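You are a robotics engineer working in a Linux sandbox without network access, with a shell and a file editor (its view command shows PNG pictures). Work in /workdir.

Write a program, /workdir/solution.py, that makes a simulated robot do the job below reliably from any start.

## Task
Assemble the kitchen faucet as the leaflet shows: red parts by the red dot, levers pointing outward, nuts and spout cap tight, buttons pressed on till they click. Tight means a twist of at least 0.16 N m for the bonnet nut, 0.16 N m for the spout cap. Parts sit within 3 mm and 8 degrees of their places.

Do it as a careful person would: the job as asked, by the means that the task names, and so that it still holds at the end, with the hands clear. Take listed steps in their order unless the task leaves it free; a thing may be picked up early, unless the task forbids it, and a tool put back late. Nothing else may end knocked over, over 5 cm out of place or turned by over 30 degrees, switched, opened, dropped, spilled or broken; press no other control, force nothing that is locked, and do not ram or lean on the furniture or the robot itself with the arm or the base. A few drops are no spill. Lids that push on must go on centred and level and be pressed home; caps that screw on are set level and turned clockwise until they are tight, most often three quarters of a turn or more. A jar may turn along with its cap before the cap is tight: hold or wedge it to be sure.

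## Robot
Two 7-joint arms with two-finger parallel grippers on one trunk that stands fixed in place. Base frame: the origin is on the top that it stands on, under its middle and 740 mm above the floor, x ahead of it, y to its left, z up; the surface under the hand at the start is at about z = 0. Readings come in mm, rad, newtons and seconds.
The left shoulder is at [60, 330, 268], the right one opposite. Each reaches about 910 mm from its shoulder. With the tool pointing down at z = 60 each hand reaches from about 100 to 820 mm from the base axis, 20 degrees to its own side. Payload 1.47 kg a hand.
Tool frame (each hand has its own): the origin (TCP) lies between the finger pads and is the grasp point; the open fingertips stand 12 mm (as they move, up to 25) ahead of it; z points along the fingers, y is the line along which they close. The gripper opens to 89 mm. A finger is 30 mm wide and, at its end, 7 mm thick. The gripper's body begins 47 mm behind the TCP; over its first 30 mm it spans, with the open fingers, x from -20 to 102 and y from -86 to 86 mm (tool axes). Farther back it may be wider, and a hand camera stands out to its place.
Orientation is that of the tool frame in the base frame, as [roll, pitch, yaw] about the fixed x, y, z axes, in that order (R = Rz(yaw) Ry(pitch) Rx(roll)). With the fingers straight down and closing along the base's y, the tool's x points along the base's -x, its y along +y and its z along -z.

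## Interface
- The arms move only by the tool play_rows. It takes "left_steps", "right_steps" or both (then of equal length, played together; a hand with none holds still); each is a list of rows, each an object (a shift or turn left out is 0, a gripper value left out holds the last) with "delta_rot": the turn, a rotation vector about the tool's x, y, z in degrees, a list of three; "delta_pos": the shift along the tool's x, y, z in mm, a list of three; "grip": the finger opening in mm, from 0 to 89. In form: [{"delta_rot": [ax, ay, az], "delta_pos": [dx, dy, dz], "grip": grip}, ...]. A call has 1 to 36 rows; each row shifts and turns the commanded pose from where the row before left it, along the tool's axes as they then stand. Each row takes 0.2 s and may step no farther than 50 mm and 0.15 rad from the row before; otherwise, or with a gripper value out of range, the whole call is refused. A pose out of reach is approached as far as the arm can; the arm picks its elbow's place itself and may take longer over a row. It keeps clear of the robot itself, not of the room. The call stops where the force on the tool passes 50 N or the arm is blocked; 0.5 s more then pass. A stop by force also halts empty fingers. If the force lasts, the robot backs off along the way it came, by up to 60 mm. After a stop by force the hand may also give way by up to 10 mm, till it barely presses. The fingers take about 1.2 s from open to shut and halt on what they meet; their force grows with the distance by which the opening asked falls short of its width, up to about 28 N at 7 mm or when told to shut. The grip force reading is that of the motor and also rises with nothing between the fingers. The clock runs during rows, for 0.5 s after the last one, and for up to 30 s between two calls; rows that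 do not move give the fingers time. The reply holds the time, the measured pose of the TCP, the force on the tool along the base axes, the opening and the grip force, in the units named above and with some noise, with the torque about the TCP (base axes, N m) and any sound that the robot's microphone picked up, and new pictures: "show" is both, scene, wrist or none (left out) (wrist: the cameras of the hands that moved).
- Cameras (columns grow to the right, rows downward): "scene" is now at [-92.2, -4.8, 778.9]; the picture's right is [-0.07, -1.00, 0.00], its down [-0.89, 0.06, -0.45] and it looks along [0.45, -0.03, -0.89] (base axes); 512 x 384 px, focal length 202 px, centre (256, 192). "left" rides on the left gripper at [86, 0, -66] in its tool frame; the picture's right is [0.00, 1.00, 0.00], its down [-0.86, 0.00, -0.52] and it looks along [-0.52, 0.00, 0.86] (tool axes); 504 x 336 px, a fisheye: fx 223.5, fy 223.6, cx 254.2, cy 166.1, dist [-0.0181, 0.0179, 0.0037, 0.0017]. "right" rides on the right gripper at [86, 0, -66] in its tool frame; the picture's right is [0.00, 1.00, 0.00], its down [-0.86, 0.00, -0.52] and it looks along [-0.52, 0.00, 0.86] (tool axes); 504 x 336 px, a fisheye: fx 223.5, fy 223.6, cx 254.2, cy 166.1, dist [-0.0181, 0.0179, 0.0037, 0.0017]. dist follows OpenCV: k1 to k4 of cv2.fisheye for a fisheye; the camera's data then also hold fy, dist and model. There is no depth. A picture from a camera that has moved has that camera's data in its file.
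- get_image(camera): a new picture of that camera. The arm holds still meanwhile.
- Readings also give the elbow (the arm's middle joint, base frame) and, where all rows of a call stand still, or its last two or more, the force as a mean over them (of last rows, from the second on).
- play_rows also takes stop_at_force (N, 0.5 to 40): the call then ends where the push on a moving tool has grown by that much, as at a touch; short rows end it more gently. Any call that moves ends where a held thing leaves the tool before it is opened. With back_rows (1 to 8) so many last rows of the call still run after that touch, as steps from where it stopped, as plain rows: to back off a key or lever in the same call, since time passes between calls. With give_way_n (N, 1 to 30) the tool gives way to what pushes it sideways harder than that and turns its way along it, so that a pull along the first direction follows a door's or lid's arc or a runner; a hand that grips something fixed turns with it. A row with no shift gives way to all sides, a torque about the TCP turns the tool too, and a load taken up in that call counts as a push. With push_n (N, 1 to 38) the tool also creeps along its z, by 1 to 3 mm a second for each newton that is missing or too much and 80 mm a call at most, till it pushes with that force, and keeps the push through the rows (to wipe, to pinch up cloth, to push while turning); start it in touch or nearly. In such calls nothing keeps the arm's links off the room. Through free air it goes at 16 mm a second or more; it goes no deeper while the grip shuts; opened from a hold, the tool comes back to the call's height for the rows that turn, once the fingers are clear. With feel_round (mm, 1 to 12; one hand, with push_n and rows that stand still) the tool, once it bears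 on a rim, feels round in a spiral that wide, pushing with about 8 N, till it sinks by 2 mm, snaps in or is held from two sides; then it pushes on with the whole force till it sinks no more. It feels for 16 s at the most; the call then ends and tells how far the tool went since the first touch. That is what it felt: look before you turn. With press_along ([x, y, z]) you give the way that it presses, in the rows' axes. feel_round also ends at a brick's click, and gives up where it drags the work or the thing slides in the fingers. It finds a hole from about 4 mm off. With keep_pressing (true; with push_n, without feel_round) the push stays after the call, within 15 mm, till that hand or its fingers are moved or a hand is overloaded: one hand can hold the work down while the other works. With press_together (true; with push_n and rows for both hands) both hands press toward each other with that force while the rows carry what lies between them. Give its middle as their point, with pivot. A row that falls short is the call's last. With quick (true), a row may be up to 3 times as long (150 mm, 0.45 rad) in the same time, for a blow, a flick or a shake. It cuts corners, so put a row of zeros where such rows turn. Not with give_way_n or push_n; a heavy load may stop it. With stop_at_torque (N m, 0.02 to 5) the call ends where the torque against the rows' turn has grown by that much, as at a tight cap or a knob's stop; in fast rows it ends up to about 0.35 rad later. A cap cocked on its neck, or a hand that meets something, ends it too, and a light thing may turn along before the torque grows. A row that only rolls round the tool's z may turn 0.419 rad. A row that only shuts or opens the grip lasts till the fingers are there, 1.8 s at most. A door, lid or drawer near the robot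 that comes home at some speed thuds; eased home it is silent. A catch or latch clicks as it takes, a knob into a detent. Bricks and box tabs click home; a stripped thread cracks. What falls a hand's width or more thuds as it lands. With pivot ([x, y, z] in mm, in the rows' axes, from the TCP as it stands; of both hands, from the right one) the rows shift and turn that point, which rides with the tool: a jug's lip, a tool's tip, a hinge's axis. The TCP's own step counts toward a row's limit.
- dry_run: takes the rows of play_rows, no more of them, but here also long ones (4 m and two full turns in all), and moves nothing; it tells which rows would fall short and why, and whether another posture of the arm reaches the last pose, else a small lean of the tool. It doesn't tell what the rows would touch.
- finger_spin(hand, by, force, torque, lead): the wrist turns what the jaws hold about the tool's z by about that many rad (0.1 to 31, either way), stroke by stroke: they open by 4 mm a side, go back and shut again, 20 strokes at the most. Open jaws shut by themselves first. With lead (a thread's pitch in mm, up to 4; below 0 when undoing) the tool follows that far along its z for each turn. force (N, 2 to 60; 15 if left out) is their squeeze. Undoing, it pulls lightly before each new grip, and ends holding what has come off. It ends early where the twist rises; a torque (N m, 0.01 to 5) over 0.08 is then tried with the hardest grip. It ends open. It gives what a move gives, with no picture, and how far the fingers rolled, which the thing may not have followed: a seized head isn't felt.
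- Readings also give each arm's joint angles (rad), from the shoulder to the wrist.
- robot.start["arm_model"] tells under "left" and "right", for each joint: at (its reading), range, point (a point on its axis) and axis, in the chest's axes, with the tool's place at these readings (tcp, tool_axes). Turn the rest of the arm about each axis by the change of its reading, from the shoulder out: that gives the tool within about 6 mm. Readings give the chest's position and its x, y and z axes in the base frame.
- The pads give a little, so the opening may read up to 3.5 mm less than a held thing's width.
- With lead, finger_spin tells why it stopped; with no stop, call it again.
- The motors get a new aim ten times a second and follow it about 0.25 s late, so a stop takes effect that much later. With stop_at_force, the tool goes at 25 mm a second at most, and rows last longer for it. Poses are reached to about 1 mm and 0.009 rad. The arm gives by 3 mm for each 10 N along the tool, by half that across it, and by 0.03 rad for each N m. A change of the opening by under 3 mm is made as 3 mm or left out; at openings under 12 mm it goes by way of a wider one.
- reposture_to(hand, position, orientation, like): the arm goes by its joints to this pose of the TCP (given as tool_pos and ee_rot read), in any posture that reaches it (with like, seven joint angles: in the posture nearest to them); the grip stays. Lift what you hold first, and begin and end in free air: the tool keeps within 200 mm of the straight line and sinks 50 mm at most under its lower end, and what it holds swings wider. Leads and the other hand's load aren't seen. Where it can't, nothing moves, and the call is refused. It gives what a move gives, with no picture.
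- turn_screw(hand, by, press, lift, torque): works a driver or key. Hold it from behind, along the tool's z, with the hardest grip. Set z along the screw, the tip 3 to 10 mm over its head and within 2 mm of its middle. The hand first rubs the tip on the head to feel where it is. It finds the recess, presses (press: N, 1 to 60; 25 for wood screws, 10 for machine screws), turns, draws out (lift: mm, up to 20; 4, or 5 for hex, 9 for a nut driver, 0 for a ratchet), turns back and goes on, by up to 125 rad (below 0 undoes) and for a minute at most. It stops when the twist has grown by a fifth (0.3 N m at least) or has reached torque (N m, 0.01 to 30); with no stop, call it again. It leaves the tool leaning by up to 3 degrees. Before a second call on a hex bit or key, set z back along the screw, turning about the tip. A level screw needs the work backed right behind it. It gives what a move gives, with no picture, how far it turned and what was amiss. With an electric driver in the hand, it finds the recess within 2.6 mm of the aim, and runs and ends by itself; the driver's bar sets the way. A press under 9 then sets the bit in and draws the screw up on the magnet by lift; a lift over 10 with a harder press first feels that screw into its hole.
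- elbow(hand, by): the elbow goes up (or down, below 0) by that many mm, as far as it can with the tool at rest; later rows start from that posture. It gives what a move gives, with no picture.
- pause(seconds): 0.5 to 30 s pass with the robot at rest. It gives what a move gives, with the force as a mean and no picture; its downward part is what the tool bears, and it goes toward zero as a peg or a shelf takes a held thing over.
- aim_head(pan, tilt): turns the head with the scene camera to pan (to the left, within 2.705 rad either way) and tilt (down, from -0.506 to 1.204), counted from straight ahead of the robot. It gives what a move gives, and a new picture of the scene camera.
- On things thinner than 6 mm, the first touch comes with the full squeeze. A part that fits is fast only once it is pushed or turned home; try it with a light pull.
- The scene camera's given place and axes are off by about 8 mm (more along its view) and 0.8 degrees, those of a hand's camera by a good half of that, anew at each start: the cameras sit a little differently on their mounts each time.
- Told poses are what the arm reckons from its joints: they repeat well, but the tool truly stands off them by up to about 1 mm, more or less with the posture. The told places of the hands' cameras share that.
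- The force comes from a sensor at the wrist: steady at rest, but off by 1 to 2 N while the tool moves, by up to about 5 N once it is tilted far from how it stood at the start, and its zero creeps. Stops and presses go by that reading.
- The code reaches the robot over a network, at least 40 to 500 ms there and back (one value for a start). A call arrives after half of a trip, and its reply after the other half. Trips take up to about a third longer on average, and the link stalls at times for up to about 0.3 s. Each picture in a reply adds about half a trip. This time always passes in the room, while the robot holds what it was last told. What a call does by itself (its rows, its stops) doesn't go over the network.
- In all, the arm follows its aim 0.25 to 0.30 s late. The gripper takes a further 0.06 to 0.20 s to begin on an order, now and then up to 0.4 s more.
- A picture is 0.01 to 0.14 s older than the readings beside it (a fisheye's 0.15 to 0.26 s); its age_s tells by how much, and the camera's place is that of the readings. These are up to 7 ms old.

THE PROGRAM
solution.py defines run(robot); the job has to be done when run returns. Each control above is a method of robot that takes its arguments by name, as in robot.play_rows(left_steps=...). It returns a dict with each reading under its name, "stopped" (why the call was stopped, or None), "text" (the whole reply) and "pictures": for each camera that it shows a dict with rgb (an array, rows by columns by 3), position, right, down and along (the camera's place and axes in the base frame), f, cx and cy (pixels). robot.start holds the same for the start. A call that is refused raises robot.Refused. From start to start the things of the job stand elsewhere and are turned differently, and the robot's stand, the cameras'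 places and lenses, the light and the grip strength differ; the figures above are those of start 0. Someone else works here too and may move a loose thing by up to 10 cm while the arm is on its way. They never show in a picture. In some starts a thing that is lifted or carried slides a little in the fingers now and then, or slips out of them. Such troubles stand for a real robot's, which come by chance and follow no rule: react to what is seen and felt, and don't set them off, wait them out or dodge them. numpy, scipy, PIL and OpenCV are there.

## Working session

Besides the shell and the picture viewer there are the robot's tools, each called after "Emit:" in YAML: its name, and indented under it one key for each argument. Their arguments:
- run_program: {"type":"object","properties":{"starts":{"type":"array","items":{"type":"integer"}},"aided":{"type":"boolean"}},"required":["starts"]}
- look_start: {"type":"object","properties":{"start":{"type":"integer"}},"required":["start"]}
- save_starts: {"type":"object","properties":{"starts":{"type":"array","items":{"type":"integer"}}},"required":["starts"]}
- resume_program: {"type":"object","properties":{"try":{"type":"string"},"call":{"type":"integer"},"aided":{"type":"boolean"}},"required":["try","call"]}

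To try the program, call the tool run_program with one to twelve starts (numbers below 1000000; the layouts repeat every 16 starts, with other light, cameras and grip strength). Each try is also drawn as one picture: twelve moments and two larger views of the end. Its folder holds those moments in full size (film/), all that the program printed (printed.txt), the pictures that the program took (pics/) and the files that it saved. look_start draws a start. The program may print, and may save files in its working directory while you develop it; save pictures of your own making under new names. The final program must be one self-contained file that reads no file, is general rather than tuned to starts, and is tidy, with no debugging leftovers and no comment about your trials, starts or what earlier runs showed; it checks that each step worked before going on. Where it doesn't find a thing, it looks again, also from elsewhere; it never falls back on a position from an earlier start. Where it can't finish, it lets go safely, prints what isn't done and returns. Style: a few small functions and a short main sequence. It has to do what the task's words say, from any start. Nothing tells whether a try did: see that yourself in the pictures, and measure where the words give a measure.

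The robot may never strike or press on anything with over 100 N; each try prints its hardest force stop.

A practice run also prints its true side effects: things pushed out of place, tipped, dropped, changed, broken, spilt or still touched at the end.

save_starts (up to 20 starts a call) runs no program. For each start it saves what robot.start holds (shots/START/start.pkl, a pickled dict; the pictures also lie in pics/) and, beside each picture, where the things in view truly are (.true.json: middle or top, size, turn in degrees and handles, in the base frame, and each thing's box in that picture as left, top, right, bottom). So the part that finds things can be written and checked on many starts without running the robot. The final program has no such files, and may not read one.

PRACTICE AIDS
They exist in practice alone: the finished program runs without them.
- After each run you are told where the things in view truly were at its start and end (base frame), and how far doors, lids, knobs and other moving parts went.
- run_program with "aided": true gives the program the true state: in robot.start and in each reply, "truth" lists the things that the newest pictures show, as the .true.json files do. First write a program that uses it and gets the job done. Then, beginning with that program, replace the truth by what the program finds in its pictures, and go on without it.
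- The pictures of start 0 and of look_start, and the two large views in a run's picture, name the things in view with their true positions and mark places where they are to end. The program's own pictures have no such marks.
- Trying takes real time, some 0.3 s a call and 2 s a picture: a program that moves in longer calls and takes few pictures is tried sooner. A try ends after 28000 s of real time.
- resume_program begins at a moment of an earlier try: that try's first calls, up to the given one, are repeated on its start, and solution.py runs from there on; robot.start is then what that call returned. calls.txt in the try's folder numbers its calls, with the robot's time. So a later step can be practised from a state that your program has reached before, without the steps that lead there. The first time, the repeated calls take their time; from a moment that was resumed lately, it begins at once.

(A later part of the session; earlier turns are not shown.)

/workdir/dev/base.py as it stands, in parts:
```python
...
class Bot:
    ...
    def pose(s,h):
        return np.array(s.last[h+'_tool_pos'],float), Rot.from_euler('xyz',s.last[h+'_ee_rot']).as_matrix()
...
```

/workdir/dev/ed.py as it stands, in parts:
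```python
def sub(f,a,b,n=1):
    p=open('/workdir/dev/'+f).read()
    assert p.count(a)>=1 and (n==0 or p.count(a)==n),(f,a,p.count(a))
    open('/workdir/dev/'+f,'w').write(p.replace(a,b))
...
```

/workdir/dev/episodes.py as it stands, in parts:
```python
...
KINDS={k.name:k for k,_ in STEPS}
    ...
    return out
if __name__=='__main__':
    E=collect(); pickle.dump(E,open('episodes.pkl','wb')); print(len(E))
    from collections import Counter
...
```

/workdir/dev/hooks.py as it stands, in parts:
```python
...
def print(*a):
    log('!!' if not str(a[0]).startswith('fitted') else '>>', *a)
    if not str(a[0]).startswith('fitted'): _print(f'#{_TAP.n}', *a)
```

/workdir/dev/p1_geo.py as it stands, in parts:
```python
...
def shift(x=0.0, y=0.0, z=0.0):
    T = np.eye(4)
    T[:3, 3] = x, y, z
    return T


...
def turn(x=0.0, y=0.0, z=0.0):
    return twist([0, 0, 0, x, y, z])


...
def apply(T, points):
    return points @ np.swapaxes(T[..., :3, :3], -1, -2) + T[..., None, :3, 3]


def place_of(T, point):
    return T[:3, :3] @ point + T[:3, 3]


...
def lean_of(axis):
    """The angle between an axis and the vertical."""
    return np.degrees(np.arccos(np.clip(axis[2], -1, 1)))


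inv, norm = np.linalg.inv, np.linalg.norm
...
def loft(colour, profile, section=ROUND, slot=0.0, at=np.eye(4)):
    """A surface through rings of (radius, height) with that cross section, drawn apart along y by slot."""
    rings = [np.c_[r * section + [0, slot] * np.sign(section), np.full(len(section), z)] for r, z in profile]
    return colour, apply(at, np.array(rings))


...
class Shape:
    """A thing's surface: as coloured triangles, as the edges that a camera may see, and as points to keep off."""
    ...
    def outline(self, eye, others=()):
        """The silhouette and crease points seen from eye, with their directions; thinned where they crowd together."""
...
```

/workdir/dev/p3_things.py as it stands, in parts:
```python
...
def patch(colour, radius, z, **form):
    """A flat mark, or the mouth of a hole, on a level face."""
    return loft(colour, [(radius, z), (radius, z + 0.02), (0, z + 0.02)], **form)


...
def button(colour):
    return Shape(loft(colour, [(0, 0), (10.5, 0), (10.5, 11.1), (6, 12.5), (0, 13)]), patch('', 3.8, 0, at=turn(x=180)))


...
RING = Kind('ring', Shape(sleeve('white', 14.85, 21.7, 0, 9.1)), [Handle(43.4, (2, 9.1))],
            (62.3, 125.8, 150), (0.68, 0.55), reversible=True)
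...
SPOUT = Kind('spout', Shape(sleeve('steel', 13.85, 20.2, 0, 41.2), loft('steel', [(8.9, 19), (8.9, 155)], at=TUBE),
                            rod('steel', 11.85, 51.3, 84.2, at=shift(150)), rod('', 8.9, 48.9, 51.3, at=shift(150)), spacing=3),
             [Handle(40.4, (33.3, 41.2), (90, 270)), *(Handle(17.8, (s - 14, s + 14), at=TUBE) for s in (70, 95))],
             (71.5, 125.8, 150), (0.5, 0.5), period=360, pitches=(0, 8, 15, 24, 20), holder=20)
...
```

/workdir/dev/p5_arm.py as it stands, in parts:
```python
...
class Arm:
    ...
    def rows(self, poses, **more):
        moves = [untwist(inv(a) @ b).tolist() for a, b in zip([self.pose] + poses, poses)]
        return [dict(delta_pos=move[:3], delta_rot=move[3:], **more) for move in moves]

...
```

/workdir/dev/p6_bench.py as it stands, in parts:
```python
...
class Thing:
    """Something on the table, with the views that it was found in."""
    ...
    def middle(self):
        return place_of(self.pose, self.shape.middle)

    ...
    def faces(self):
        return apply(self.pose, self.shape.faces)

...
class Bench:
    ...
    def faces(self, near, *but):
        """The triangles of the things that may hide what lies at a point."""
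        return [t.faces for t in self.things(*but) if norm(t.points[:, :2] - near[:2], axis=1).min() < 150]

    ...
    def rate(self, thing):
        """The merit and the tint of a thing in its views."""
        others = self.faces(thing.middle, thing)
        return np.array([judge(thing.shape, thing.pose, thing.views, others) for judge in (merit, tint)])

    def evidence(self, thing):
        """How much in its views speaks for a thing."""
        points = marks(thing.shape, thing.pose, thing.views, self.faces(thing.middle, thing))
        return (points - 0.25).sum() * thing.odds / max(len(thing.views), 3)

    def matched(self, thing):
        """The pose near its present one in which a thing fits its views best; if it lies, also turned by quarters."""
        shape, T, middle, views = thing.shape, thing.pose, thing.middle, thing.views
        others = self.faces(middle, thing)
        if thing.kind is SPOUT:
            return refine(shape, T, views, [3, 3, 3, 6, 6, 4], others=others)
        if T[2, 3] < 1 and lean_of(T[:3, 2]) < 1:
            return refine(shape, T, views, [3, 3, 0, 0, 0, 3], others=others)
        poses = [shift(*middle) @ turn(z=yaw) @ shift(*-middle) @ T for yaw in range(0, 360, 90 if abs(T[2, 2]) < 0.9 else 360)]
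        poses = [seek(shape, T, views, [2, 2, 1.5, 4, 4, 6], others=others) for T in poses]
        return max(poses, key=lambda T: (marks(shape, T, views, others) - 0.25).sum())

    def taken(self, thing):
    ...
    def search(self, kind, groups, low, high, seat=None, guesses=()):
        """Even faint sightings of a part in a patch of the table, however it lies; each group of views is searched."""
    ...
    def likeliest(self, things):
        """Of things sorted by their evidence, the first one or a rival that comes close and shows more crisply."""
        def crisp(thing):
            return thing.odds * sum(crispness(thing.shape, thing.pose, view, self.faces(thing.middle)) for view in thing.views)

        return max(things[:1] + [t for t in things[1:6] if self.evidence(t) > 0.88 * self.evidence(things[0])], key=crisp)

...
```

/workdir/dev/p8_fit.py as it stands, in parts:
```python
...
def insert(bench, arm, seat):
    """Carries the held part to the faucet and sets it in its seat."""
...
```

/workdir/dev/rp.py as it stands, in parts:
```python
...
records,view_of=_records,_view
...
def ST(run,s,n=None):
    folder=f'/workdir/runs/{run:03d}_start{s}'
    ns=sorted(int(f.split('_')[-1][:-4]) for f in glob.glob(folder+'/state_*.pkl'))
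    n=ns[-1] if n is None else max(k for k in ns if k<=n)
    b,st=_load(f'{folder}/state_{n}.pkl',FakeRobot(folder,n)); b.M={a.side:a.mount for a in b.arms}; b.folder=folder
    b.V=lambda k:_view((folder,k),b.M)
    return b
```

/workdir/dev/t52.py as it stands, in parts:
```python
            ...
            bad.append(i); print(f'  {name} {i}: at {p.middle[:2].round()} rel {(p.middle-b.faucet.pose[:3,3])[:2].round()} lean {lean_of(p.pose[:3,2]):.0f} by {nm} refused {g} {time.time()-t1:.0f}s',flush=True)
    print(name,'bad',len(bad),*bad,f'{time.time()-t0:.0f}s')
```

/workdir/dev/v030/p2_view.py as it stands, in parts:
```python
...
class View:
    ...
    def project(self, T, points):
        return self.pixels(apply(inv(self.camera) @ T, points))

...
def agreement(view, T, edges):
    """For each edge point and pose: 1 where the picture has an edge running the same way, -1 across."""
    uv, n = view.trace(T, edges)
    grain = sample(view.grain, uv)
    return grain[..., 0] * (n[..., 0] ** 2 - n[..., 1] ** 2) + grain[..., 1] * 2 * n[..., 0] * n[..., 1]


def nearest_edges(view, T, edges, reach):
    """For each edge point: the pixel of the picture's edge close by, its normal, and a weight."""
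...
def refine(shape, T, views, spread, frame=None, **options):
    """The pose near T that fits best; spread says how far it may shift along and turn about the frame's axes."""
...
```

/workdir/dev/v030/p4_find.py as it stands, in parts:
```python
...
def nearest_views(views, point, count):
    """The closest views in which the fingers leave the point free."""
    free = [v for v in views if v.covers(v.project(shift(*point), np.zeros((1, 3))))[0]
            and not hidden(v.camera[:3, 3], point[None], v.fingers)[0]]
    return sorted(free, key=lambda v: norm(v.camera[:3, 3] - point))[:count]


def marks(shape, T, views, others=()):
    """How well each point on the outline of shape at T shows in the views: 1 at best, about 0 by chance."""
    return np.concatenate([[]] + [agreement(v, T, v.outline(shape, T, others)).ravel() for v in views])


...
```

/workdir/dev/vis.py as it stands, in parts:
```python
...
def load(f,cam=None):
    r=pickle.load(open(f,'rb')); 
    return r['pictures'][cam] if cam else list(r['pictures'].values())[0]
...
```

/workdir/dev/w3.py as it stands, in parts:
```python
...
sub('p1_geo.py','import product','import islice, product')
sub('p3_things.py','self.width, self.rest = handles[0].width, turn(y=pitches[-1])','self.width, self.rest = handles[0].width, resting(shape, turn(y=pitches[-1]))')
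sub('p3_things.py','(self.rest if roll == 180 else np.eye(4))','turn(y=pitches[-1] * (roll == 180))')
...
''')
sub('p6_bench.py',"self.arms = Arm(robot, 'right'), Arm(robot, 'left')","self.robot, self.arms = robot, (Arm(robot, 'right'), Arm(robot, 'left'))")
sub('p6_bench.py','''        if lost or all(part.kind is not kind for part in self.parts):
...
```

```bash
cd /workdir/dev; mkdir -p v032; cp p?_*.py v032/; cat ed.py; cat > t57.py <<'E'
"""runs the close search on the episodes; caches the candidates"""
from episodes import *
tag,part,parts=sys.argv[1],int(sys.argv[2]),int(sys.argv[3])
E=pickle.load(open('episodes.pkl','rb'))
def setup(e):
    run,s=re.search(r'(\d+)_start(\d+)',e['folder']).groups()
    records.__defaults__[0].keys()-{e['folder']} and records.__defaults__[0].clear()
    b=ST(int(run),int(s),e['state']); kind=KINDS[e['kind']]
    guess=[p for p in b.unsure if p.kind is kind and norm(p.middle[:2]-e['c'])<5]
    b.parts=[p for p in b.parts if not (p in b.unsure or p.kind is kind and norm(p.middle[:2]-e['c'])<30)]
    b.views=[b.V(k) for k in e['ks']]
    seat=b.faucet.pose@b.seat(*b.todo[0]) if b.todo[0][0] is kind else None
    return b,kind,guess,seat
def right(kind,T,truth):
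    m,lean=place_of(T,kind.shape.middle),lean_of(T[:3,2])
    for t in truth:
        d=abs(lean-t['tilt'])
        if kind is RING: d=min(d,abs(180-lean-t['tilt']))
        if norm(m-t['centre'])<(14 if kind is SPOUT else 6) and d<20: return True
    return False
if __name__=='__main__':
    out={}
    for i,e in list(enumerate(E))[len(E)*part//parts:len(E)*(part+1)//parts]:
        try: b,kind,guess,seat=setup(e)
        except Exception as x: print(i,'setup failed',repr(x)); continue
        t0=time.time(); found=b.search(kind,[b.views[:1],b.views],e['c']-160,e['c']+160,seat,[g.pose for g in guess])
        out[i]=[t.pose for t in found]
        best=b.likeliest(found) if found and b.rate(found[0])[0]>0.8*kind.least[0] else None
        print(i,os.path.basename(e['folder']),e['ks'][0],kind.name,[(t['centre'],t['tilt']) for t in e['truth']],'OK' if (right(kind,best.pose,e['truth']) if best else not e['truth']) else 'WRONG',
              best and (best.middle.round(1).tolist(),round(lean_of(best.pose[:3,2])),round(b.evidence(best))),f'{time.time()-t0:.0f}s',flush=True)
        pickle.dump(out,open(f'cand_{tag}_{part}.pkl','wb'))
E
python3 - <<'E'
import sys; sys.path.insert(0,'/workdir/dev')
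from ed import *
sub('p3_things.py',"""    return Shape(loft(colour, [(0, 0), (10.5, 0), (10.5, 11.1), (6, 12.5), (0, 13)]), patch('', 3.8, 0, at=turn(x=180)))""",
"""    return Shape(loft(colour, [(0, 0), (10.55, 0), (10.55, 10), (6, 11.8), (0, 12.6)]), patch('', 4.1, 0, at=turn(x=180)))""")
sub('p6_bench.py',"""        return max(poses, key=lambda T: (marks(shape, T, views, others) - 0.25).sum())
""","""        T = max(poses, key=lambda T: (marks(shape, T, views, others) - 0.25).sum())
        foot = apply(T, shape.points)[:, 2].min()
        return T if foot > 4 else refine(shape, shift(z=-foot) @ T, views, [2, 2, 0, 1, 1, 2], others=others, reaches=(2, 1.5))
""")
E
export OMP_NUM_THREADS=1 OPENBLAS_NUM_THREADS=1; (python3 t57.py a 0 2 > o1.txt 2>&1 &); (python3 t57.py a 1 2 > o2.txt 2>&1 &); sleep 400; cat o1.txt o2.txt | cut -c1-200
```

```text
def sub(f,a,b,n=1):
    p=open('/workdir/dev/'+f).read()
    assert p.count(a)>=1 and (n==0 or p.count(a)==n),(f,a,p.count(a))
    open('/workdir/dev/'+f,'w').write(p.replace(a,b))
def func(f,name,new,indent=''):
    """replace def/class name by new text"""
    import re
    p=open('/workdir/dev/'+f).read()
    m=re.search(rf'^{indent}(def|class) {name}\b.*\n(({indent}[ ].*)?\n)*',p,re.M); assert m,(f,name)
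    tail=len(m.group(0))-len(m.group(0).rstrip('\n'))
    open('/workdir/dev/'+f,'w').write(p[:m.start()]+(new.strip('\n')+'\n'*tail if new else '')+p[m.end():])
0 024_start11 143 blue cartridge [([542.0, 244.0, 30.0], 0)] OK ([543.3, 244.3, 30.0], 0, 44) 24s
1 024_start11 175 blue cartridge [([543.0, 244.0, 30.0], 0)] OK ([543.3, 244.7, 30.1], 0, 46) 24s
2 024_start11 207 blue cartridge [([543.0, 245.0, 30.0], 0)] OK ([543.3, 245.4, 29.8], 0, 46) 23s
3 024_start11 439 bell [([199.0, 87.0, 20.0], 0)] OK ([199.3, 87.9, 20.0], 0, 60) 40s
4 024_start11 519 ring [([200.0, 88.0, 5.0], 0)] OK ([200.1, 88.6, 4.7], 0, 112) 47s
5 024_start11 573 lever [([300.0, -471.0, 8.0], 0)] OK ([300.3, -470.7, 7.7], 0, 93) 50s
6 024_start11 599 blue button [([270.0, 33.0, 6.0], 0)] OK ([270.8, 33.5, 6.4], 0, 38) 10s
7 024_start11 624 spout [([441.0, -432.0, 22.0], 93), ([345.0, -286.0, 16.0], 0)] OK ([442.6, -431.2, 20.4], 93, 65) 33s
8 024_start11 675 spout [([433.0, -419.0, 22.0], 84), ([345.0, -286.0, 16.0], 0)] OK ([435.8, -417.7, 20.9], 90, 52) 32s
9 024_start11 739 spout [([430.0, -427.0, 22.0], 93), ([345.0, -286.0, 16.0], 0)] OK ([431.5, -426.2, 19.9], 93, 64) 32s
10 024_start11 790 spout [([435.0, -428.0, 22.0], 93), ([345.0, -286.0, 16.0], 0)] OK ([435.3, -427.9, 19.6], 93, 60) 30s
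11 024_start11 841 spout [([438.0, -416.0, 22.0], 93), ([345.0, -286.0, 16.0], 0)] OK ([439.8, -414.9, 17.0], 95, 56) 31s
120 028_start2012 320 blue cartridge [([335.0, 282.0, 30.0], 0)] OK ([336.4, 282.0, 30.0], 0, 51) 38s
121 028_start2012 416 blue cartridge [([335.0, 282.0, 30.0], 0)] OK ([335.8, 281.9, 30.0], 0, 49) 36s
122 028_start2012 515 blue cartridge [([523.0, -498.0, 30.0], 0)] OK ([523.9, -497.1, 30.0], 0, 49) 30s
123 028_start2012 562 nut [([215.0, -48.0, 8.0], 0), ([161.0, -18.0, 8.0], 0)] OK ([215.4, -47.7, 7.6], 0, 76) 41s
124 028_start2012 695 bell [([181.0, -171.0, 20.0], 0)] OK ([181.8, -170.8, 20.0], 0, 66) 50s
125 028_start2012 727 bell [([200.0, -88.0, 20.0], 0)] OK ([200.0, -87.9, 19.3], 0, 65) 46s
126 028_start2012 850 lever [([253.0, -188.0, 8.0], 0)] OK ([253.2, -187.3, 7.7], 0, 84) 49s
127 028_start2012 882 lever [([200.0, -88.0, 8.0], 0)] OK ([200.0, -87.9, 7.4], 0, 90) 51s
```

```bash
cd /workdir; awk '/FIT red cartridge/{f=1} /FIT blue cartridge/{exit} f' runs/032_start4005/log.txt | grep -v ' dry \|= unwind\|retreat\|reposture' | cut -c1-260 | head -90
```

```text
======== FIT red cartridge after call 73
  = obstacle [0.1s] None
#82 t=216 L take>approach>travel 19  p=[458.3 305.4 107.1] yaw=-59 F=[-0.3  0.1  0.4] Tz=-0.01 g=25.9 
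  = approach [0.4s] left square True handle 0 open 25.8 polar [ -3.8 400.4  62.6   0.    0.  124.3] part in tool [ 0.   0.  62.6] lean 0
#83 t=217 L take>sight>look 1 {'show': 'wrist'} p=[458.4 305.4 107.2] yaw=-59 F=[-0.3  0.3  0.5] Tz=-0.01 g=25.9 
  = sight [0.2s] red cartridge at [459.1 303.3  30. ] yaw 155 lean 0 truth [459.0, 304.0, 30.0] yaw 69.0 tilt 0 err [ 0.1 -0.7  0. ] merit 0.53
#86 t=221 L take>approach>travel 10  p=[458.8 304.2 107.7] yaw=-25 F=[-0.3  0.2  0.3] Tz=-0.01 g=25.9 
  = approach [0.1s] left square True handle 0 open 25.8 polar [ -3.8 400.   62.6   0.    0.  159.3] part in tool [ 0.   0.  62.6] lean 0
#87 t=222 L take>sight>look 1 {'show': 'wrist'} p=[458.8 304.2 107.7] yaw=-25 F=[-0.4  0.2  0.3] Tz=-0.01 g=25.9 
  = sight [0.1s] red cartridge at [458.8 303.5  30. ] yaw 157 lean 0 truth [459.0, 304.0, 30.0] yaw 69.0 tilt 0 err [-0.2 -0.5  0. ] merit 0.58
#88 t=223 L fit>take>move 1  p=[458.1 303.9  96.1] yaw=-23 F=[-0.5  0.3  0.5] Tz=-0.01 g=25.9 
#89 t=225 L fit>take>move 7 {'stop_at_force': 8} p=[458.5 304.5  61.6] yaw=-23 F=[-0.4  0.3  0.4] Tz=0.0 g=25.9 
#90 t=227 L close_on>squeeze>grip 1  p=[458.5 304.5  61.8] yaw=-23 F=[-0.4  0.3  0.5] Tz=-0.01 g=7.9 
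#92 t=229 L persist>fit>lift 4  p=[457.9 304.5 106.9] yaw=-23 F=[-0.3  0.3 -0.1] Tz=-0.01 g=7.9 
#93 t=230 L fit>lift>look 1 {'show': 'wrist'} p=[458.4 304.5 106.8] yaw=-23 F=[-0.4  0.3 -0.1] Tz=-0.02 g=7.9 
  = check_hold [0.1s] held [ 0.2 -0.  61.6] lean 0.0 moved [-0.   0.3 -0.  -0.  -0.  -0. ] merit 0.57 red cartridge at [459.1 303.8  75.2] yaw -113 lean 0 truth [459.0, 304.0, 75.0] yaw 67.0 tilt 0 err [ 0.1 -0.2  0.2]
#95 t=235 L fit>insert>travel 16  p=[399.6 102.9 164.8] yaw=-90 F=[-0.4  0.3  0. ] Tz=-0.01 g=7.9 
#96 t=236 L insert>aim>look 1 {'show': 'wrist'} p=[399.6 103.  164.6] yaw=-90 F=[-0.2  0.2  0. ] Tz=-0.01 g=7.9 
  = check_hold [0.1s] held [ 0.2 -0.  61.6] lean 0.0 moved [-0.  0.  0. -0.  0. -0.] merit 0.52 red cartridge at [400.1 102.1 133. ] yaw 180 lean 0 truth [400.0, 102.0, 132.0] yaw -1.0 tilt 0 err [0.1 0.1 1. ]
#97 t=237 L insert>aim>move 1  p=[399.5 101.7 163.5] yaw=-90 F=[-0.3  0.4  0.2] Tz=-0.01 g=7.9 
#98 t=238 L insert>aim>look 1 {'show': 'wrist'} p=[399.5 102.  163.5] yaw=-90 F=[-0.3  0.2  0.1] Tz=-0.02 g=7.9 
  = check_hold [0.1s] held [ 0.2 -0.  61.6] lean 0.0 moved [-0. -0.  0.  0.  0. -0.] merit 0.52 red cartridge at [400.1 101.3 131.8] yaw 180 lean 0 truth [400.0, 102.0, 131.0] yaw -1.0 tilt 0 err [ 0.1 -0.7  0.8]
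  = aim [0.3s] goal [400.3 101.9 124.3] part [400.3 101.7  62.7]
#99 t=240 L insert>lower>move 3 {'stop_at_force': 6} p=[400.  102.3 149.5] yaw=-90 F=[-0.2  0.2  0.1] Tz=-0.02 g=7.9 
#100 t=242 L insert>lower>move 12 {'stop_at_force': 6} p=[399.7 102.2 145.1] yaw=-90 F=[-0.2  0.3  0.7] Tz=-0.01 g=7.9 stopped in row 5 (left hand): the force on the tool changed by as much as was asked; the commanded pose now lies on the row's line, as far al
#101 t=259 L fit>insert>lower 3 {'push_n': 8, 'feel_round': 4} p=[402.1 104.8 143.5] yaw=-90 F=[-5.8  4.4  7.6] Tz=-0.05 g=8.4 the left tool went since the first touch: [2.1, 2.7, -1.5]
#102 t=276 L fit>insert>lower 3 {'push_n': 8, 'feel_round': 4} p=[397.7 106.3 143.8] yaw=-86 F=[ 3.8 -3.9  6.7] Tz=-0.02 g=7.9 the left tool went since the first touch: [-4.3, 1.8, 0.1]
  = lower [0.0s] False above goal [-2.1  3.9 19.3]
#103 t=277 L fit>insert>move 2  p=[394.  110.6 158.6] yaw=-86 F=[-0.6  0.3  0. ] Tz=-0.02 g=7.9 
#104 t=278 L insert>aim>look 1 {'show': 'wrist'} p=[394.  110.5 158.3] yaw=-86 F=[-0.6  0.2 -0.1] Tz=-0.01 g=7.9 
  = check_hold [0.1s] held [-0.3 -0.  61.6] lean 0.1 moved [ 0.  -0.5  0.  -0.  -0.   0. ] merit 0.47 red cartridge at [394.4 110.4 126.6] yaw -176 lean 1 truth [394.0, 109.0, 128.0] yaw 4.0 tilt 5 err [ 0.4  1.4 -1.4]
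#105 t=280 L insert>aim>move 1  p=[400.3 100.9 163.2] yaw=-90 F=[-0.3  0.2  0.3] Tz=-0.01 g=7.9 
#106 t=281 L insert>aim>look 1 {'show': 'wrist'} p=[400.7 101.3 163.3] yaw=-90 F=[-0.6  0.4  0.1] Tz=-0.01 g=7.9 
  = check_hold [0.1s] held [-0.2 -0.  61.6] lean 0.0 moved [ 0.   0.1  0.   0.1  0.  -0. ] merit 0.51 red cartridge at [401.  101.4 131.6] yaw 180 lean 1 truth [401.0, 101.0, 133.0] yaw 0.0 tilt 4 err [ 0.   0.4 -1.4]
#107 t=282 L insert>aim>move 1  p=[399.2 101.6 163.5] yaw=-90 F=[-0.6  0.5  0.3] Tz=-0.01 g=7.9 
#108 t=283 L insert>aim>look 1 {'show': 'wrist'} p=[399.5 101.5 163.9] yaw=-90 F=[-0.6  0.3  0.3] Tz=-0.02 g=7.9 
  = check_hold [0.1s] held [-0.1  0.  61.6] lean 0.1 moved [ 0.   0.1  0.   0.1 -0.  -0. ] merit 0.51 red cartridge at [400.4 101.  132.4] yaw 180 lean 0 truth [400.0, 100.0, 133.0] yaw 0.0 tilt 5 err [ 0.4  1.  -0.6]
  = aim [0.4s] goal [400.4 101.2 124.3] part [400.4 101.4  62.8]
#109 t=285 L insert>lower>move 3 {'stop_at_force': 6} p=[399.8 102.1 148.6] yaw=-90 F=[-0.4  0.1  0.2] Tz=-0.01 g=7.9 
#110 t=287 L insert>lower>move 11 {'stop_at_force': 6} p=[399.5 101.8 144. ] yaw=-90 F=[-0.3  0.4  0.7] Tz=-0.02 g=7.9 stopped in row 5 (left hand): the force on the tool changed by as much as was asked; the commanded pose now lies on the row's line, as far al
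#111 t=304 L fit>insert>lower 3 {'push_n': 8, 'feel_round': 4} p=[402.4 103.6 143.5] yaw=-90 F=[-8.3  6.   9.4] Tz=-0.05 g=8.4 the left tool went since the first touch: [2.6, 2.1, -0.3]
#112 t=321 L fit>insert>lower 3 {'push_n': 8, 'feel_round': 4} p=[397.6 104.1 143.9] yaw=-88 F=[ 4.4 -3.   4.9] Tz=-0.03 g=8.4 the left tool went since the first touch: [-4.5, 1.3, 0.2]
  = lower [0.0s] False above goal [-2.2  2.3 19.6]
#113 t=322 L fit>insert>move 2  p=[394.1 106.7 158.5] yaw=-88 F=[-0.8  0.4 -0.1] Tz=-0.02 g=7.9 
#114 t=324 L insert>aim>look 1 {'show': 'wrist'} p=[394.2 106.7 158.4] yaw=-88 F=[-0.8  0.5  0. ] Tz=-0.02 g=7.9 
  = check_hold [0.1s] held [-0.7  0.  61.5] lean 0.1 moved [-0.  -0.5  0.  -0.   0.   0. ] merit 0.48 red cartridge at [394.5 106.9 126.9] yaw -178 lean 0 truth [395.0, 106.0, 128.0] yaw 3.0 tilt 1 err [-0.5  0.9 -1.1]
#115 t=325 L insert>aim>move 1  p=[399.8 101.7 163.8] yaw=-90 F=[-0.6  0.5 -0.3] Tz=-0.02 g=7.9 
#116 t=326 L insert>aim>look 1 {'show': 'wrist'} p=[399.8 101.9 163.7] yaw=-90 F=[-0.6  0.5 -0.1] Tz=-0.02 g=7.9 
  = check_hold [0.1s] held [-0.7 -0.  61.5] lean 0.0 moved [-0.  -0.1  0.  -0.  -0.   0. ] merit 0.54 red cartridge at [400.3 102.2 131.8] yaw 180 lean 0 truth [400.0, 102.0, 133.0] yaw 0.0 tilt 2 err [ 0.3  0.2 -1.2]
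#117 t=327 L insert>aim>move 1  p=[399.7 100.9 163.7] yaw=-90 F=[-0.6  0.3 -0.2] Tz=-0.02 g=7.9 
#118 t=328 L insert>aim>look 1 {'show': 'wrist'} p=[399.7 101.  163.7] yaw=-90 F=[-0.6  0.4 -0.1] Tz=-0.02 g=7.9 
  = check_hold [0.1s] held [-0.7 -0.  61.5] lean 0.0 moved [-0. -0. -0. -0.  0.  0.] merit 0.54 red cartridge at [400.4 101.3 131.8] yaw 180 lean 0 truth [400.0, 101.0, 133.0] yaw 0.0 tilt 2 err [ 0.4  0.3 -1.2]
  = aim [0.4s] goal [400.3 100.9 124.2] part [400.3 101.7  62.7]
#119 t=330 L insert>lower>move 3 {'stop_at_force': 6} p=[399.8 101.2 148.6] yaw=-91 F=[-0.5  0.5  0. ] Tz=-0.02 g=7.9 
#120 t=332 L insert>lower>move 11 {'stop_at_force': 6} p=[400.6 101.3 144.4] yaw=-90 F=[-1.   0.4  0.7] Tz=-0.02 g=7.9 stopped in row 5 (left hand): the force on the tool changed by as much as was asked; the commanded pose now lies on the row's line, as far al
#121 t=349 L fit>insert>lower 3 {'push_n': 8, 'feel_round': 4} p=[397.6 101.2 143.7] yaw=-90 F=[ 5.2 -3.1  5.7] Tz=-0.03 g=7.9 the left tool went since the first touch: [-3.4, 0.4, -0.7]
#122 t=366 L fit>insert>lower 3 {'push_n': 8, 'feel_round': 4} p=[402.2 102.  143.5] yaw=-90 F=[-5.9 -3.4  9.8] Tz=-0.02 g=7.9 the left tool went since the first touch: [4.5, 0.7, -0.1]
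  = lower [0.0s] False above goal [ 2.5  0.6 18.9]
#123 t=368 L fit>insert>move 3  p=[403.3 105.8 158.6] yaw=-89 F=[-0.8  0.4 -0.1] Tz=-0.02 g=7.9 
!! the red cartridge does not go in
#125 t=375 L let_go>put_down>travel 28  p=[363.2 505.8 102.5] yaw=30 F=[-0.8  0.4  0. ] Tz=-0.02 g=7.9 
#126 t=379 L let_go>put_down>move 15 {'stop_at_force': 5} p=[363.3 505.8  60.6] yaw=30 F=[-0.7  0.3  0. ] Tz=-0.02 g=7.9 
  = put_down [0.2s] red cartridge at [363.1 505.   28.7] yaw -60 lean 0 truth [363.0, 506.0, 30.0] yaw 120.0 tilt 1 err [ 0.1 -1.  -1.3] foot -1.3 polar [ 30.  350.9  60.3   0.2   0.3 179.9]
#127 t=380 L let_go>release>grip 1  p=[363.1 505.7  60.4] yaw=30 F=[-0.6  0.6  0.2] Tz=-0.01 g=22.1 
#128 t=382 L persist>let_go>move 4  p=[363.  505.5 105.4] yaw=30 F=[-0.7  0.5  0. ] Tz=-0.02 g=22.1 
======== FIT red cartridge after call 128
#130 t=386 L look_around>overlook>travel 7  p=[312.4 476.2 198.2] yaw=30 F=[-0.6  0.4  0.1] Tz=-0.06 g=88.8 
#131 t=387 L look_around>overlook>look 1 {'show': 'wrist'} p=[312.5 476.2 198.2] yaw=30 F=[-0.6  0.5  0.1] Tz=-0.05 g=88.8 
#133 t=393 L look_around>peek>travel 24  p=[362.3 506.  130.1] yaw=-80 F=[-0.7  0.5  0.1] Tz=-0.02 g=88.8 
#134 t=394 L look_around>peek>look 1 {'show': 'wrist'} p=[362.2 505.9 130.1] yaw=-80 F=[-0.7  0.4  0.1] Tz=-0.03 g=88.8 
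#136 t=400 L look_around>peek>travel 21  p=[362.4 505.7 129.9] yaw=30 F=[-0.6  0.3  0.3] Tz=-0.02 g=88.8 
#137 t=401 L look_around>peek>look 1 {'show': 'wrist'} p=[362.4 505.7 130. ] yaw=30 F=[-0.7  0.3  0.3] Tz=-0.02 g=88.8 
#139 t=406 L look_around>peek>travel 21  p=[362.5 505.7 130.2] yaw=140 F=[-0.9  0.5  0.2] Tz=-0.01 g=88.8 
#140 t=408 L look_around>peek>look 1 {'show': 'wrist'} p=[362.5 505.8 130.3] yaw=140 F=[-0.9  0.4  0.3] Tz=-0.01 g=88.8 
  = search [37.8s] red cartridge [203.1 345. ] [523.1 665. ] views 4
      50 [0.63, 0.89] red cartridge at [363.1 505.1  30. ] yaw 121 lean 0 truth [363.0, 506.0, 30.0] yaw 120.0 tilt 0 err [ 0.1 -0.9  0. ]
      50 [0.63, 0.89] red cartridge at [363.1 505.1  30. ] yaw 121 lean 0 truth [363.0, 506.0, 30.0] yaw 120.0 tilt 0 err [ 0.1 -0.9  0. ]
      49 [0.62, 0.85] red cartridge at [363.  505.2  28.7] yaw -60 lean 0 truth [363.0, 506.0, 30.0] yaw 120.0 tilt 0 err [-0.  -0.8 -1.3]
      49 [0.62, 0.85] red cartridge at [363.  505.2  28.7] yaw -60 lean 0 truth [363.0, 506.0, 30.0] yaw 120.0 tilt 0 err [-0.  -0.8 -1.3]
  = obstacle [0.1s] None
#143 t=444 L take>approach>travel 22  p=[362.2 505.6 106.7] yaw=30 F=[-0.9  0.6  0.3] Tz=-0.02 g=25.2 
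  = approach [0.2s] left square True handle 0 open 25.8 polar [ 30.  350.1  61.3   0.2   0.3 180.1] part in tool [ 0.   0.  62.6] lean 0
#144 t=446 L take>sight>look 1 {'show': 'wrist'} p=[362.2 505.7 106.8] yaw=30 F=[-1.   0.6  0.4] Tz=-0.03 g=25.2 
  = sight [0.2s] red cartridge at [361.8 504.4  28.7] yaw -59 lean 0 truth [363.0, 506.0, 30.0] yaw 120.0 tilt 0 err [-1.2 -1.6 -1.3] merit 0.64
#145 t=447 L fit>take>move 1  p=[361.7 504.8  94. ] yaw=31 F=[-0.7  0.6  0.4] Tz=-0.02 g=25.2 
#146 t=449 L fit>take>move 7 {'stop_at_force': 8} p=[361.9 505.   61.1] yaw=31 F=[-0.8  0.5  0.4] Tz=-0.02 g=25.2 
#147 t=451 L close_on>squeeze>grip 1  p=[361.9 504.9  61.2] yaw=31 F=[-0.8  0.4  0.3] Tz=-0.02 g=7.9 
#149 t=453 L persist>fit>lift 4  p=[361.9 504.7 106.5] yaw=31 F=[-0.7  0.6  0. ] Tz=-0.02 g=7.9 
#150 t=454 L fit>lift>look 1 {'show': 'wrist'} p=[361.8 504.7 106.1] yaw=31 F=[-1.   0.4 -0.3] Tz=-0.02 g=7.9 
  = check_hold [0.1s] held [-0.4 -0.  62.6] lean 0.1 moved [-0.1  0.   0.  -0.   0.1  0. ] merit 0.51 red cartridge at [361.9 504.2  73.4] yaw 31 lean 1 truth [363.0, 506.0, 75.0] yaw 120.0 tilt 0 err [-1.1 -1.8 -1.6]
```

```bash
cd /workdir; for d in runs/02[4-9]_* runs/03*; do awk -v d=$(basename $d) '/==== FIT/{k=$3" "$4} /= lower.*False/{print d, k, $0}' $d/log.txt 2>/dev/null; done | sed -E 's/ +/ /g' | cut -c1-120; sleep 420; cat dev/o1.txt dev/o2.txt | grep -c OK; grep -h -v ' OK ' dev/o1.txt dev/o2.txt | cut -c1-200
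```

```text
029_start2000 blue cartridge = lower [0.0s] False above goal [ 3.7 -1.9 2.7]
032_start4005 red cartridge = lower [0.0s] False above goal [-2.1 3.9 19.3]
032_start4005 red cartridge = lower [0.0s] False above goal [-2.2 2.3 19.6]
032_start4005 red cartridge = lower [0.0s] False above goal [ 2.5 0.6 18.9]
032_start4005 bell after = lower [0.0s] False above goal [-2. 1. 3.6]
032_start4006 red button = lower [0.1s] False above goal [ 1.7 -0.8 3.3]
032_start4006 red button = lower [0.0s] False above goal [ 1.3 -1. 3.7]
032_start4006 red button = lower [0.1s] False above goal [ 0.3 -1.5 3.6]
032_start4006 red button = lower [0.0s] False above goal [ 1.3 -1. 3.5]
032_start4006 red button = lower [0.0s] False above goal [ 0.6 -1.4 3.6]
032_start4006 red button = lower [0.0s] False above goal [ 0.9 -1. 3.6]
032_start4006 red button = lower [0.1s] False above goal [ 0.8 -1.1 2.6]
032_start4006 red button = lower [0.1s] False above goal [ 0.5 -1.2 2.9]
032_start4006 red button = lower [0.1s] False above goal [0.6 0.7 2.6]
46
19 024_start14 431 lever [([351.0, -25.0, 8.0], 0)] WRONG ([340.8, 24.1, 7.7], 0, 24) 50s
22 024_start14 684 lever [([401.0, 128.0, 109.0], 3)] WRONG None 60s
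```

```bash
cd /workdir; sleep 570; cat dev/o1.txt dev/o2.txt | grep -c OK
```

```text
67
```

```bash
cd /workdir; sleep 575; cat dev/o1.txt dev/o2.txt | grep -c OK
```

```text
101
```

```bash
cd /workdir; sleep 575; cat dev/o1.txt dev/o2.txt | grep -c OK
```

```text
138
```

```bash
cd /workdir; sleep 575; cat dev/o1.txt dev/o2.txt | grep -c OK
```

```text
166
```

```bash
cd /workdir; sleep 575; cat dev/o1.txt dev/o2.txt | grep -c OK; grep -h -v ' OK ' dev/o1.txt dev/o2.txt | cut -c1-200; pgrep -f t57 | wc -l
```

```text
187
19 024_start14 431 lever [([351.0, -25.0, 8.0], 0)] WRONG ([340.8, 24.1, 7.7], 0, 24) 50s
22 024_start14 684 lever [([401.0, 128.0, 109.0], 3)] WRONG None 60s
23 024_start14 744 lever [([401.0, 128.0, 109.0], 3), ([351.0, -25.0, 8.0], 0)] WRONG ([439.2, -43.3, 12.0], 82, 8) 50s
24 024_start14 760 lever [([401.0, 128.0, 109.0], 3), ([351.0, -25.0, 8.0], 0)] WRONG ([443.8, 35.0, 15.7], 97, 4) 46s
27 024_start14 844 lever [] WRONG ([685.1, -213.6, 13.9], 94, 26) 47s
28 024_start14 878 lever [] WRONG ([476.1, -332.4, 13.1], 109, 22) 47s
29 024_start14 909 lever [] WRONG ([495.9, -261.4, 14.4], 112, 8) 28s
31 024_start14 1007 lever [([401.0, 128.0, 109.0], 3)] WRONG None 67s
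34 024_start14 1058 lever [([401.0, 128.0, 109.0], 3)] WRONG None 67s
78 028_start2000 275 bell [([401.0, 51.0, 82.0], 0)] WRONG None 40s
79 028_start2000 304 bell [([401.0, 51.0, 82.0], 0)] WRONG None 42s
84 028_start2000 475 bell [([401.0, 51.0, 82.0], 0)] WRONG None 44s
85 028_start2000 488 bell [] WRONG ([359.9, -97.8, 25.7], 101, 11) 43s
86 028_start2000 508 bell [([401.0, 51.0, 82.0], 0)] WRONG ([360.6, -150.6, 26.0], 104, 14) 47s
87 028_start2000 528 bell [([401.0, 51.0, 82.0], 0)] WRONG None 50s
88 028_start2000 548 bell [([401.0, 51.0, 82.0], 0)] WRONG ([360.8, -63.2, 25.6], 100, 9) 40s
89 028_start2000 573 bell [([401.0, 51.0, 82.0], 0)] WRONG ([360.3, -113.2, 25.8], 102, 10) 44s
90 028_start2000 593 bell [] WRONG ([360.8, -99.6, 25.4], 101, 13) 47s
91 028_start2000 616 bell [([401.0, 51.0, 82.0], 0)] WRONG ([432.4, -161.8, 70.3], 97, 9) 42s
92 028_start2000 633 bell [([401.0, 51.0, 82.0], 0)] WRONG None 46s
93 028_start2000 659 bell [([401.0, 51.0, 82.0], 0)] WRONG None 40s
94 028_start2000 676 bell [([401.0, 51.0, 82.0], 0)] WRONG ([360.9, -118.5, 25.7], 101, 11) 45s
223 032_start4006 649 red button [([296.0, -464.0, 10.0], 90)] WRONG ([296.4, -464.1, 6.2], 0, 18) 12s
226 032_start4006 783 red button [([308.0, -465.0, 6.0], 180)] WRONG ([307.6, -465.1, 6.2], 0, 35) 10s
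227 032_start4006 816 red button [([243.0, 118.0, 10.0], 85)] WRONG ([244.0, 119.4, 6.2], 0, 20) 12s
233 032_start4006 1024 red button [([303.0, -478.0, 10.0], 90)] WRONG ([302.6, -477.9, 6.2], 0, 20) 11s
234 032_start4006 1058 red button [([302.0, -473.0, 6.0], 180)] WRONG ([301.8, -472.5, 6.2], 0, 36) 10s
235 032_start4006 1111 red button [] WRONG ([299.2, -478.4, 6.3], 177, 36) 9s
236 032_start4006 1138 red button [([298.0, -425.0, 10.0], 85)] WRONG ([298.8, -421.5, 6.2], 0, 20) 11s
1
```

```bash
cd /workdir/dev; sleep 500; pgrep -f t57 | wc -l; wc -l o1.txt o2.txt; cat > t58.py <<'E'
"""features of the cached candidates"""
import sys; args=sys.argv[1:]; sys.argv=['',args[0],'0','1']
from t57 import *
C={}
for f in glob.glob(f'cand_{args[0]}_*.pkl'): C.update(pickle.load(open(f,'rb')))
F={}
for i in sorted(C):
    e=E[i]
    if not C[i] or not e['truth']: continue
    b,kind,guess,seat=setup(e); rows=[]
    for T in C[i][:10]:
        t=Thing(kind.shape,T,kind); t.views=nearest_views(b.views,t.middle,5); others=b.faces(t.middle)
        if any(norm(T[:3,3]-r['T'][:3,3])<0.7 and norm(T[:3,2]-r['T'][:3,2])<0.03 and (kind.period==0 or norm(T[:3,0]-r['T'][:3,0])<0.03) for r in rows): continue
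        V=[]
        for v in t.views:
            ed=v.outline(kind.shape,T,others); a=agreement(v,T,ed)
            T2=refine(kind.shape,T,[v],[1,1,0,0,0,1],others=others,reaches=(2,1.5)); e2=v.outline(kind.shape,T2,others)
            uv,_,w=nearest_edges(v,T2,e2,2); d=norm(uv-v.project(T2,e2[:,0]),axis=1)
            V.append(dict(a=np.ravel(a),a2=np.ravel(agreement(v,T2,e2)),w=w,d=d))
        rows.append(dict(T=T,ok=right(kind,T,e['truth']),V=V,rate=b.rate(t),lean=lean_of(T[:3,2]),mid=t.middle))
    F[i]=dict(kind=kind.name,rows=rows,truth=e['truth'],name=os.path.basename(e['folder'])+f' {e["ks"][0]}',guess=[g.pose for g in guess])
pickle.dump(F,open(f'feat_{args[0]}.pkl','wb'))
E
```

```text
1
  111 o1.txt
  121 o2.txt
  232 total
```

```bash
cd /workdir/dev; while pgrep -f "t57.py a" >/dev/null; do sleep 5; done; export OMP_NUM_THREADS=1; time python3 t58.py a
```

```text
real	3m36.440s
user	3m34.363s
sys	0m1.367s
```

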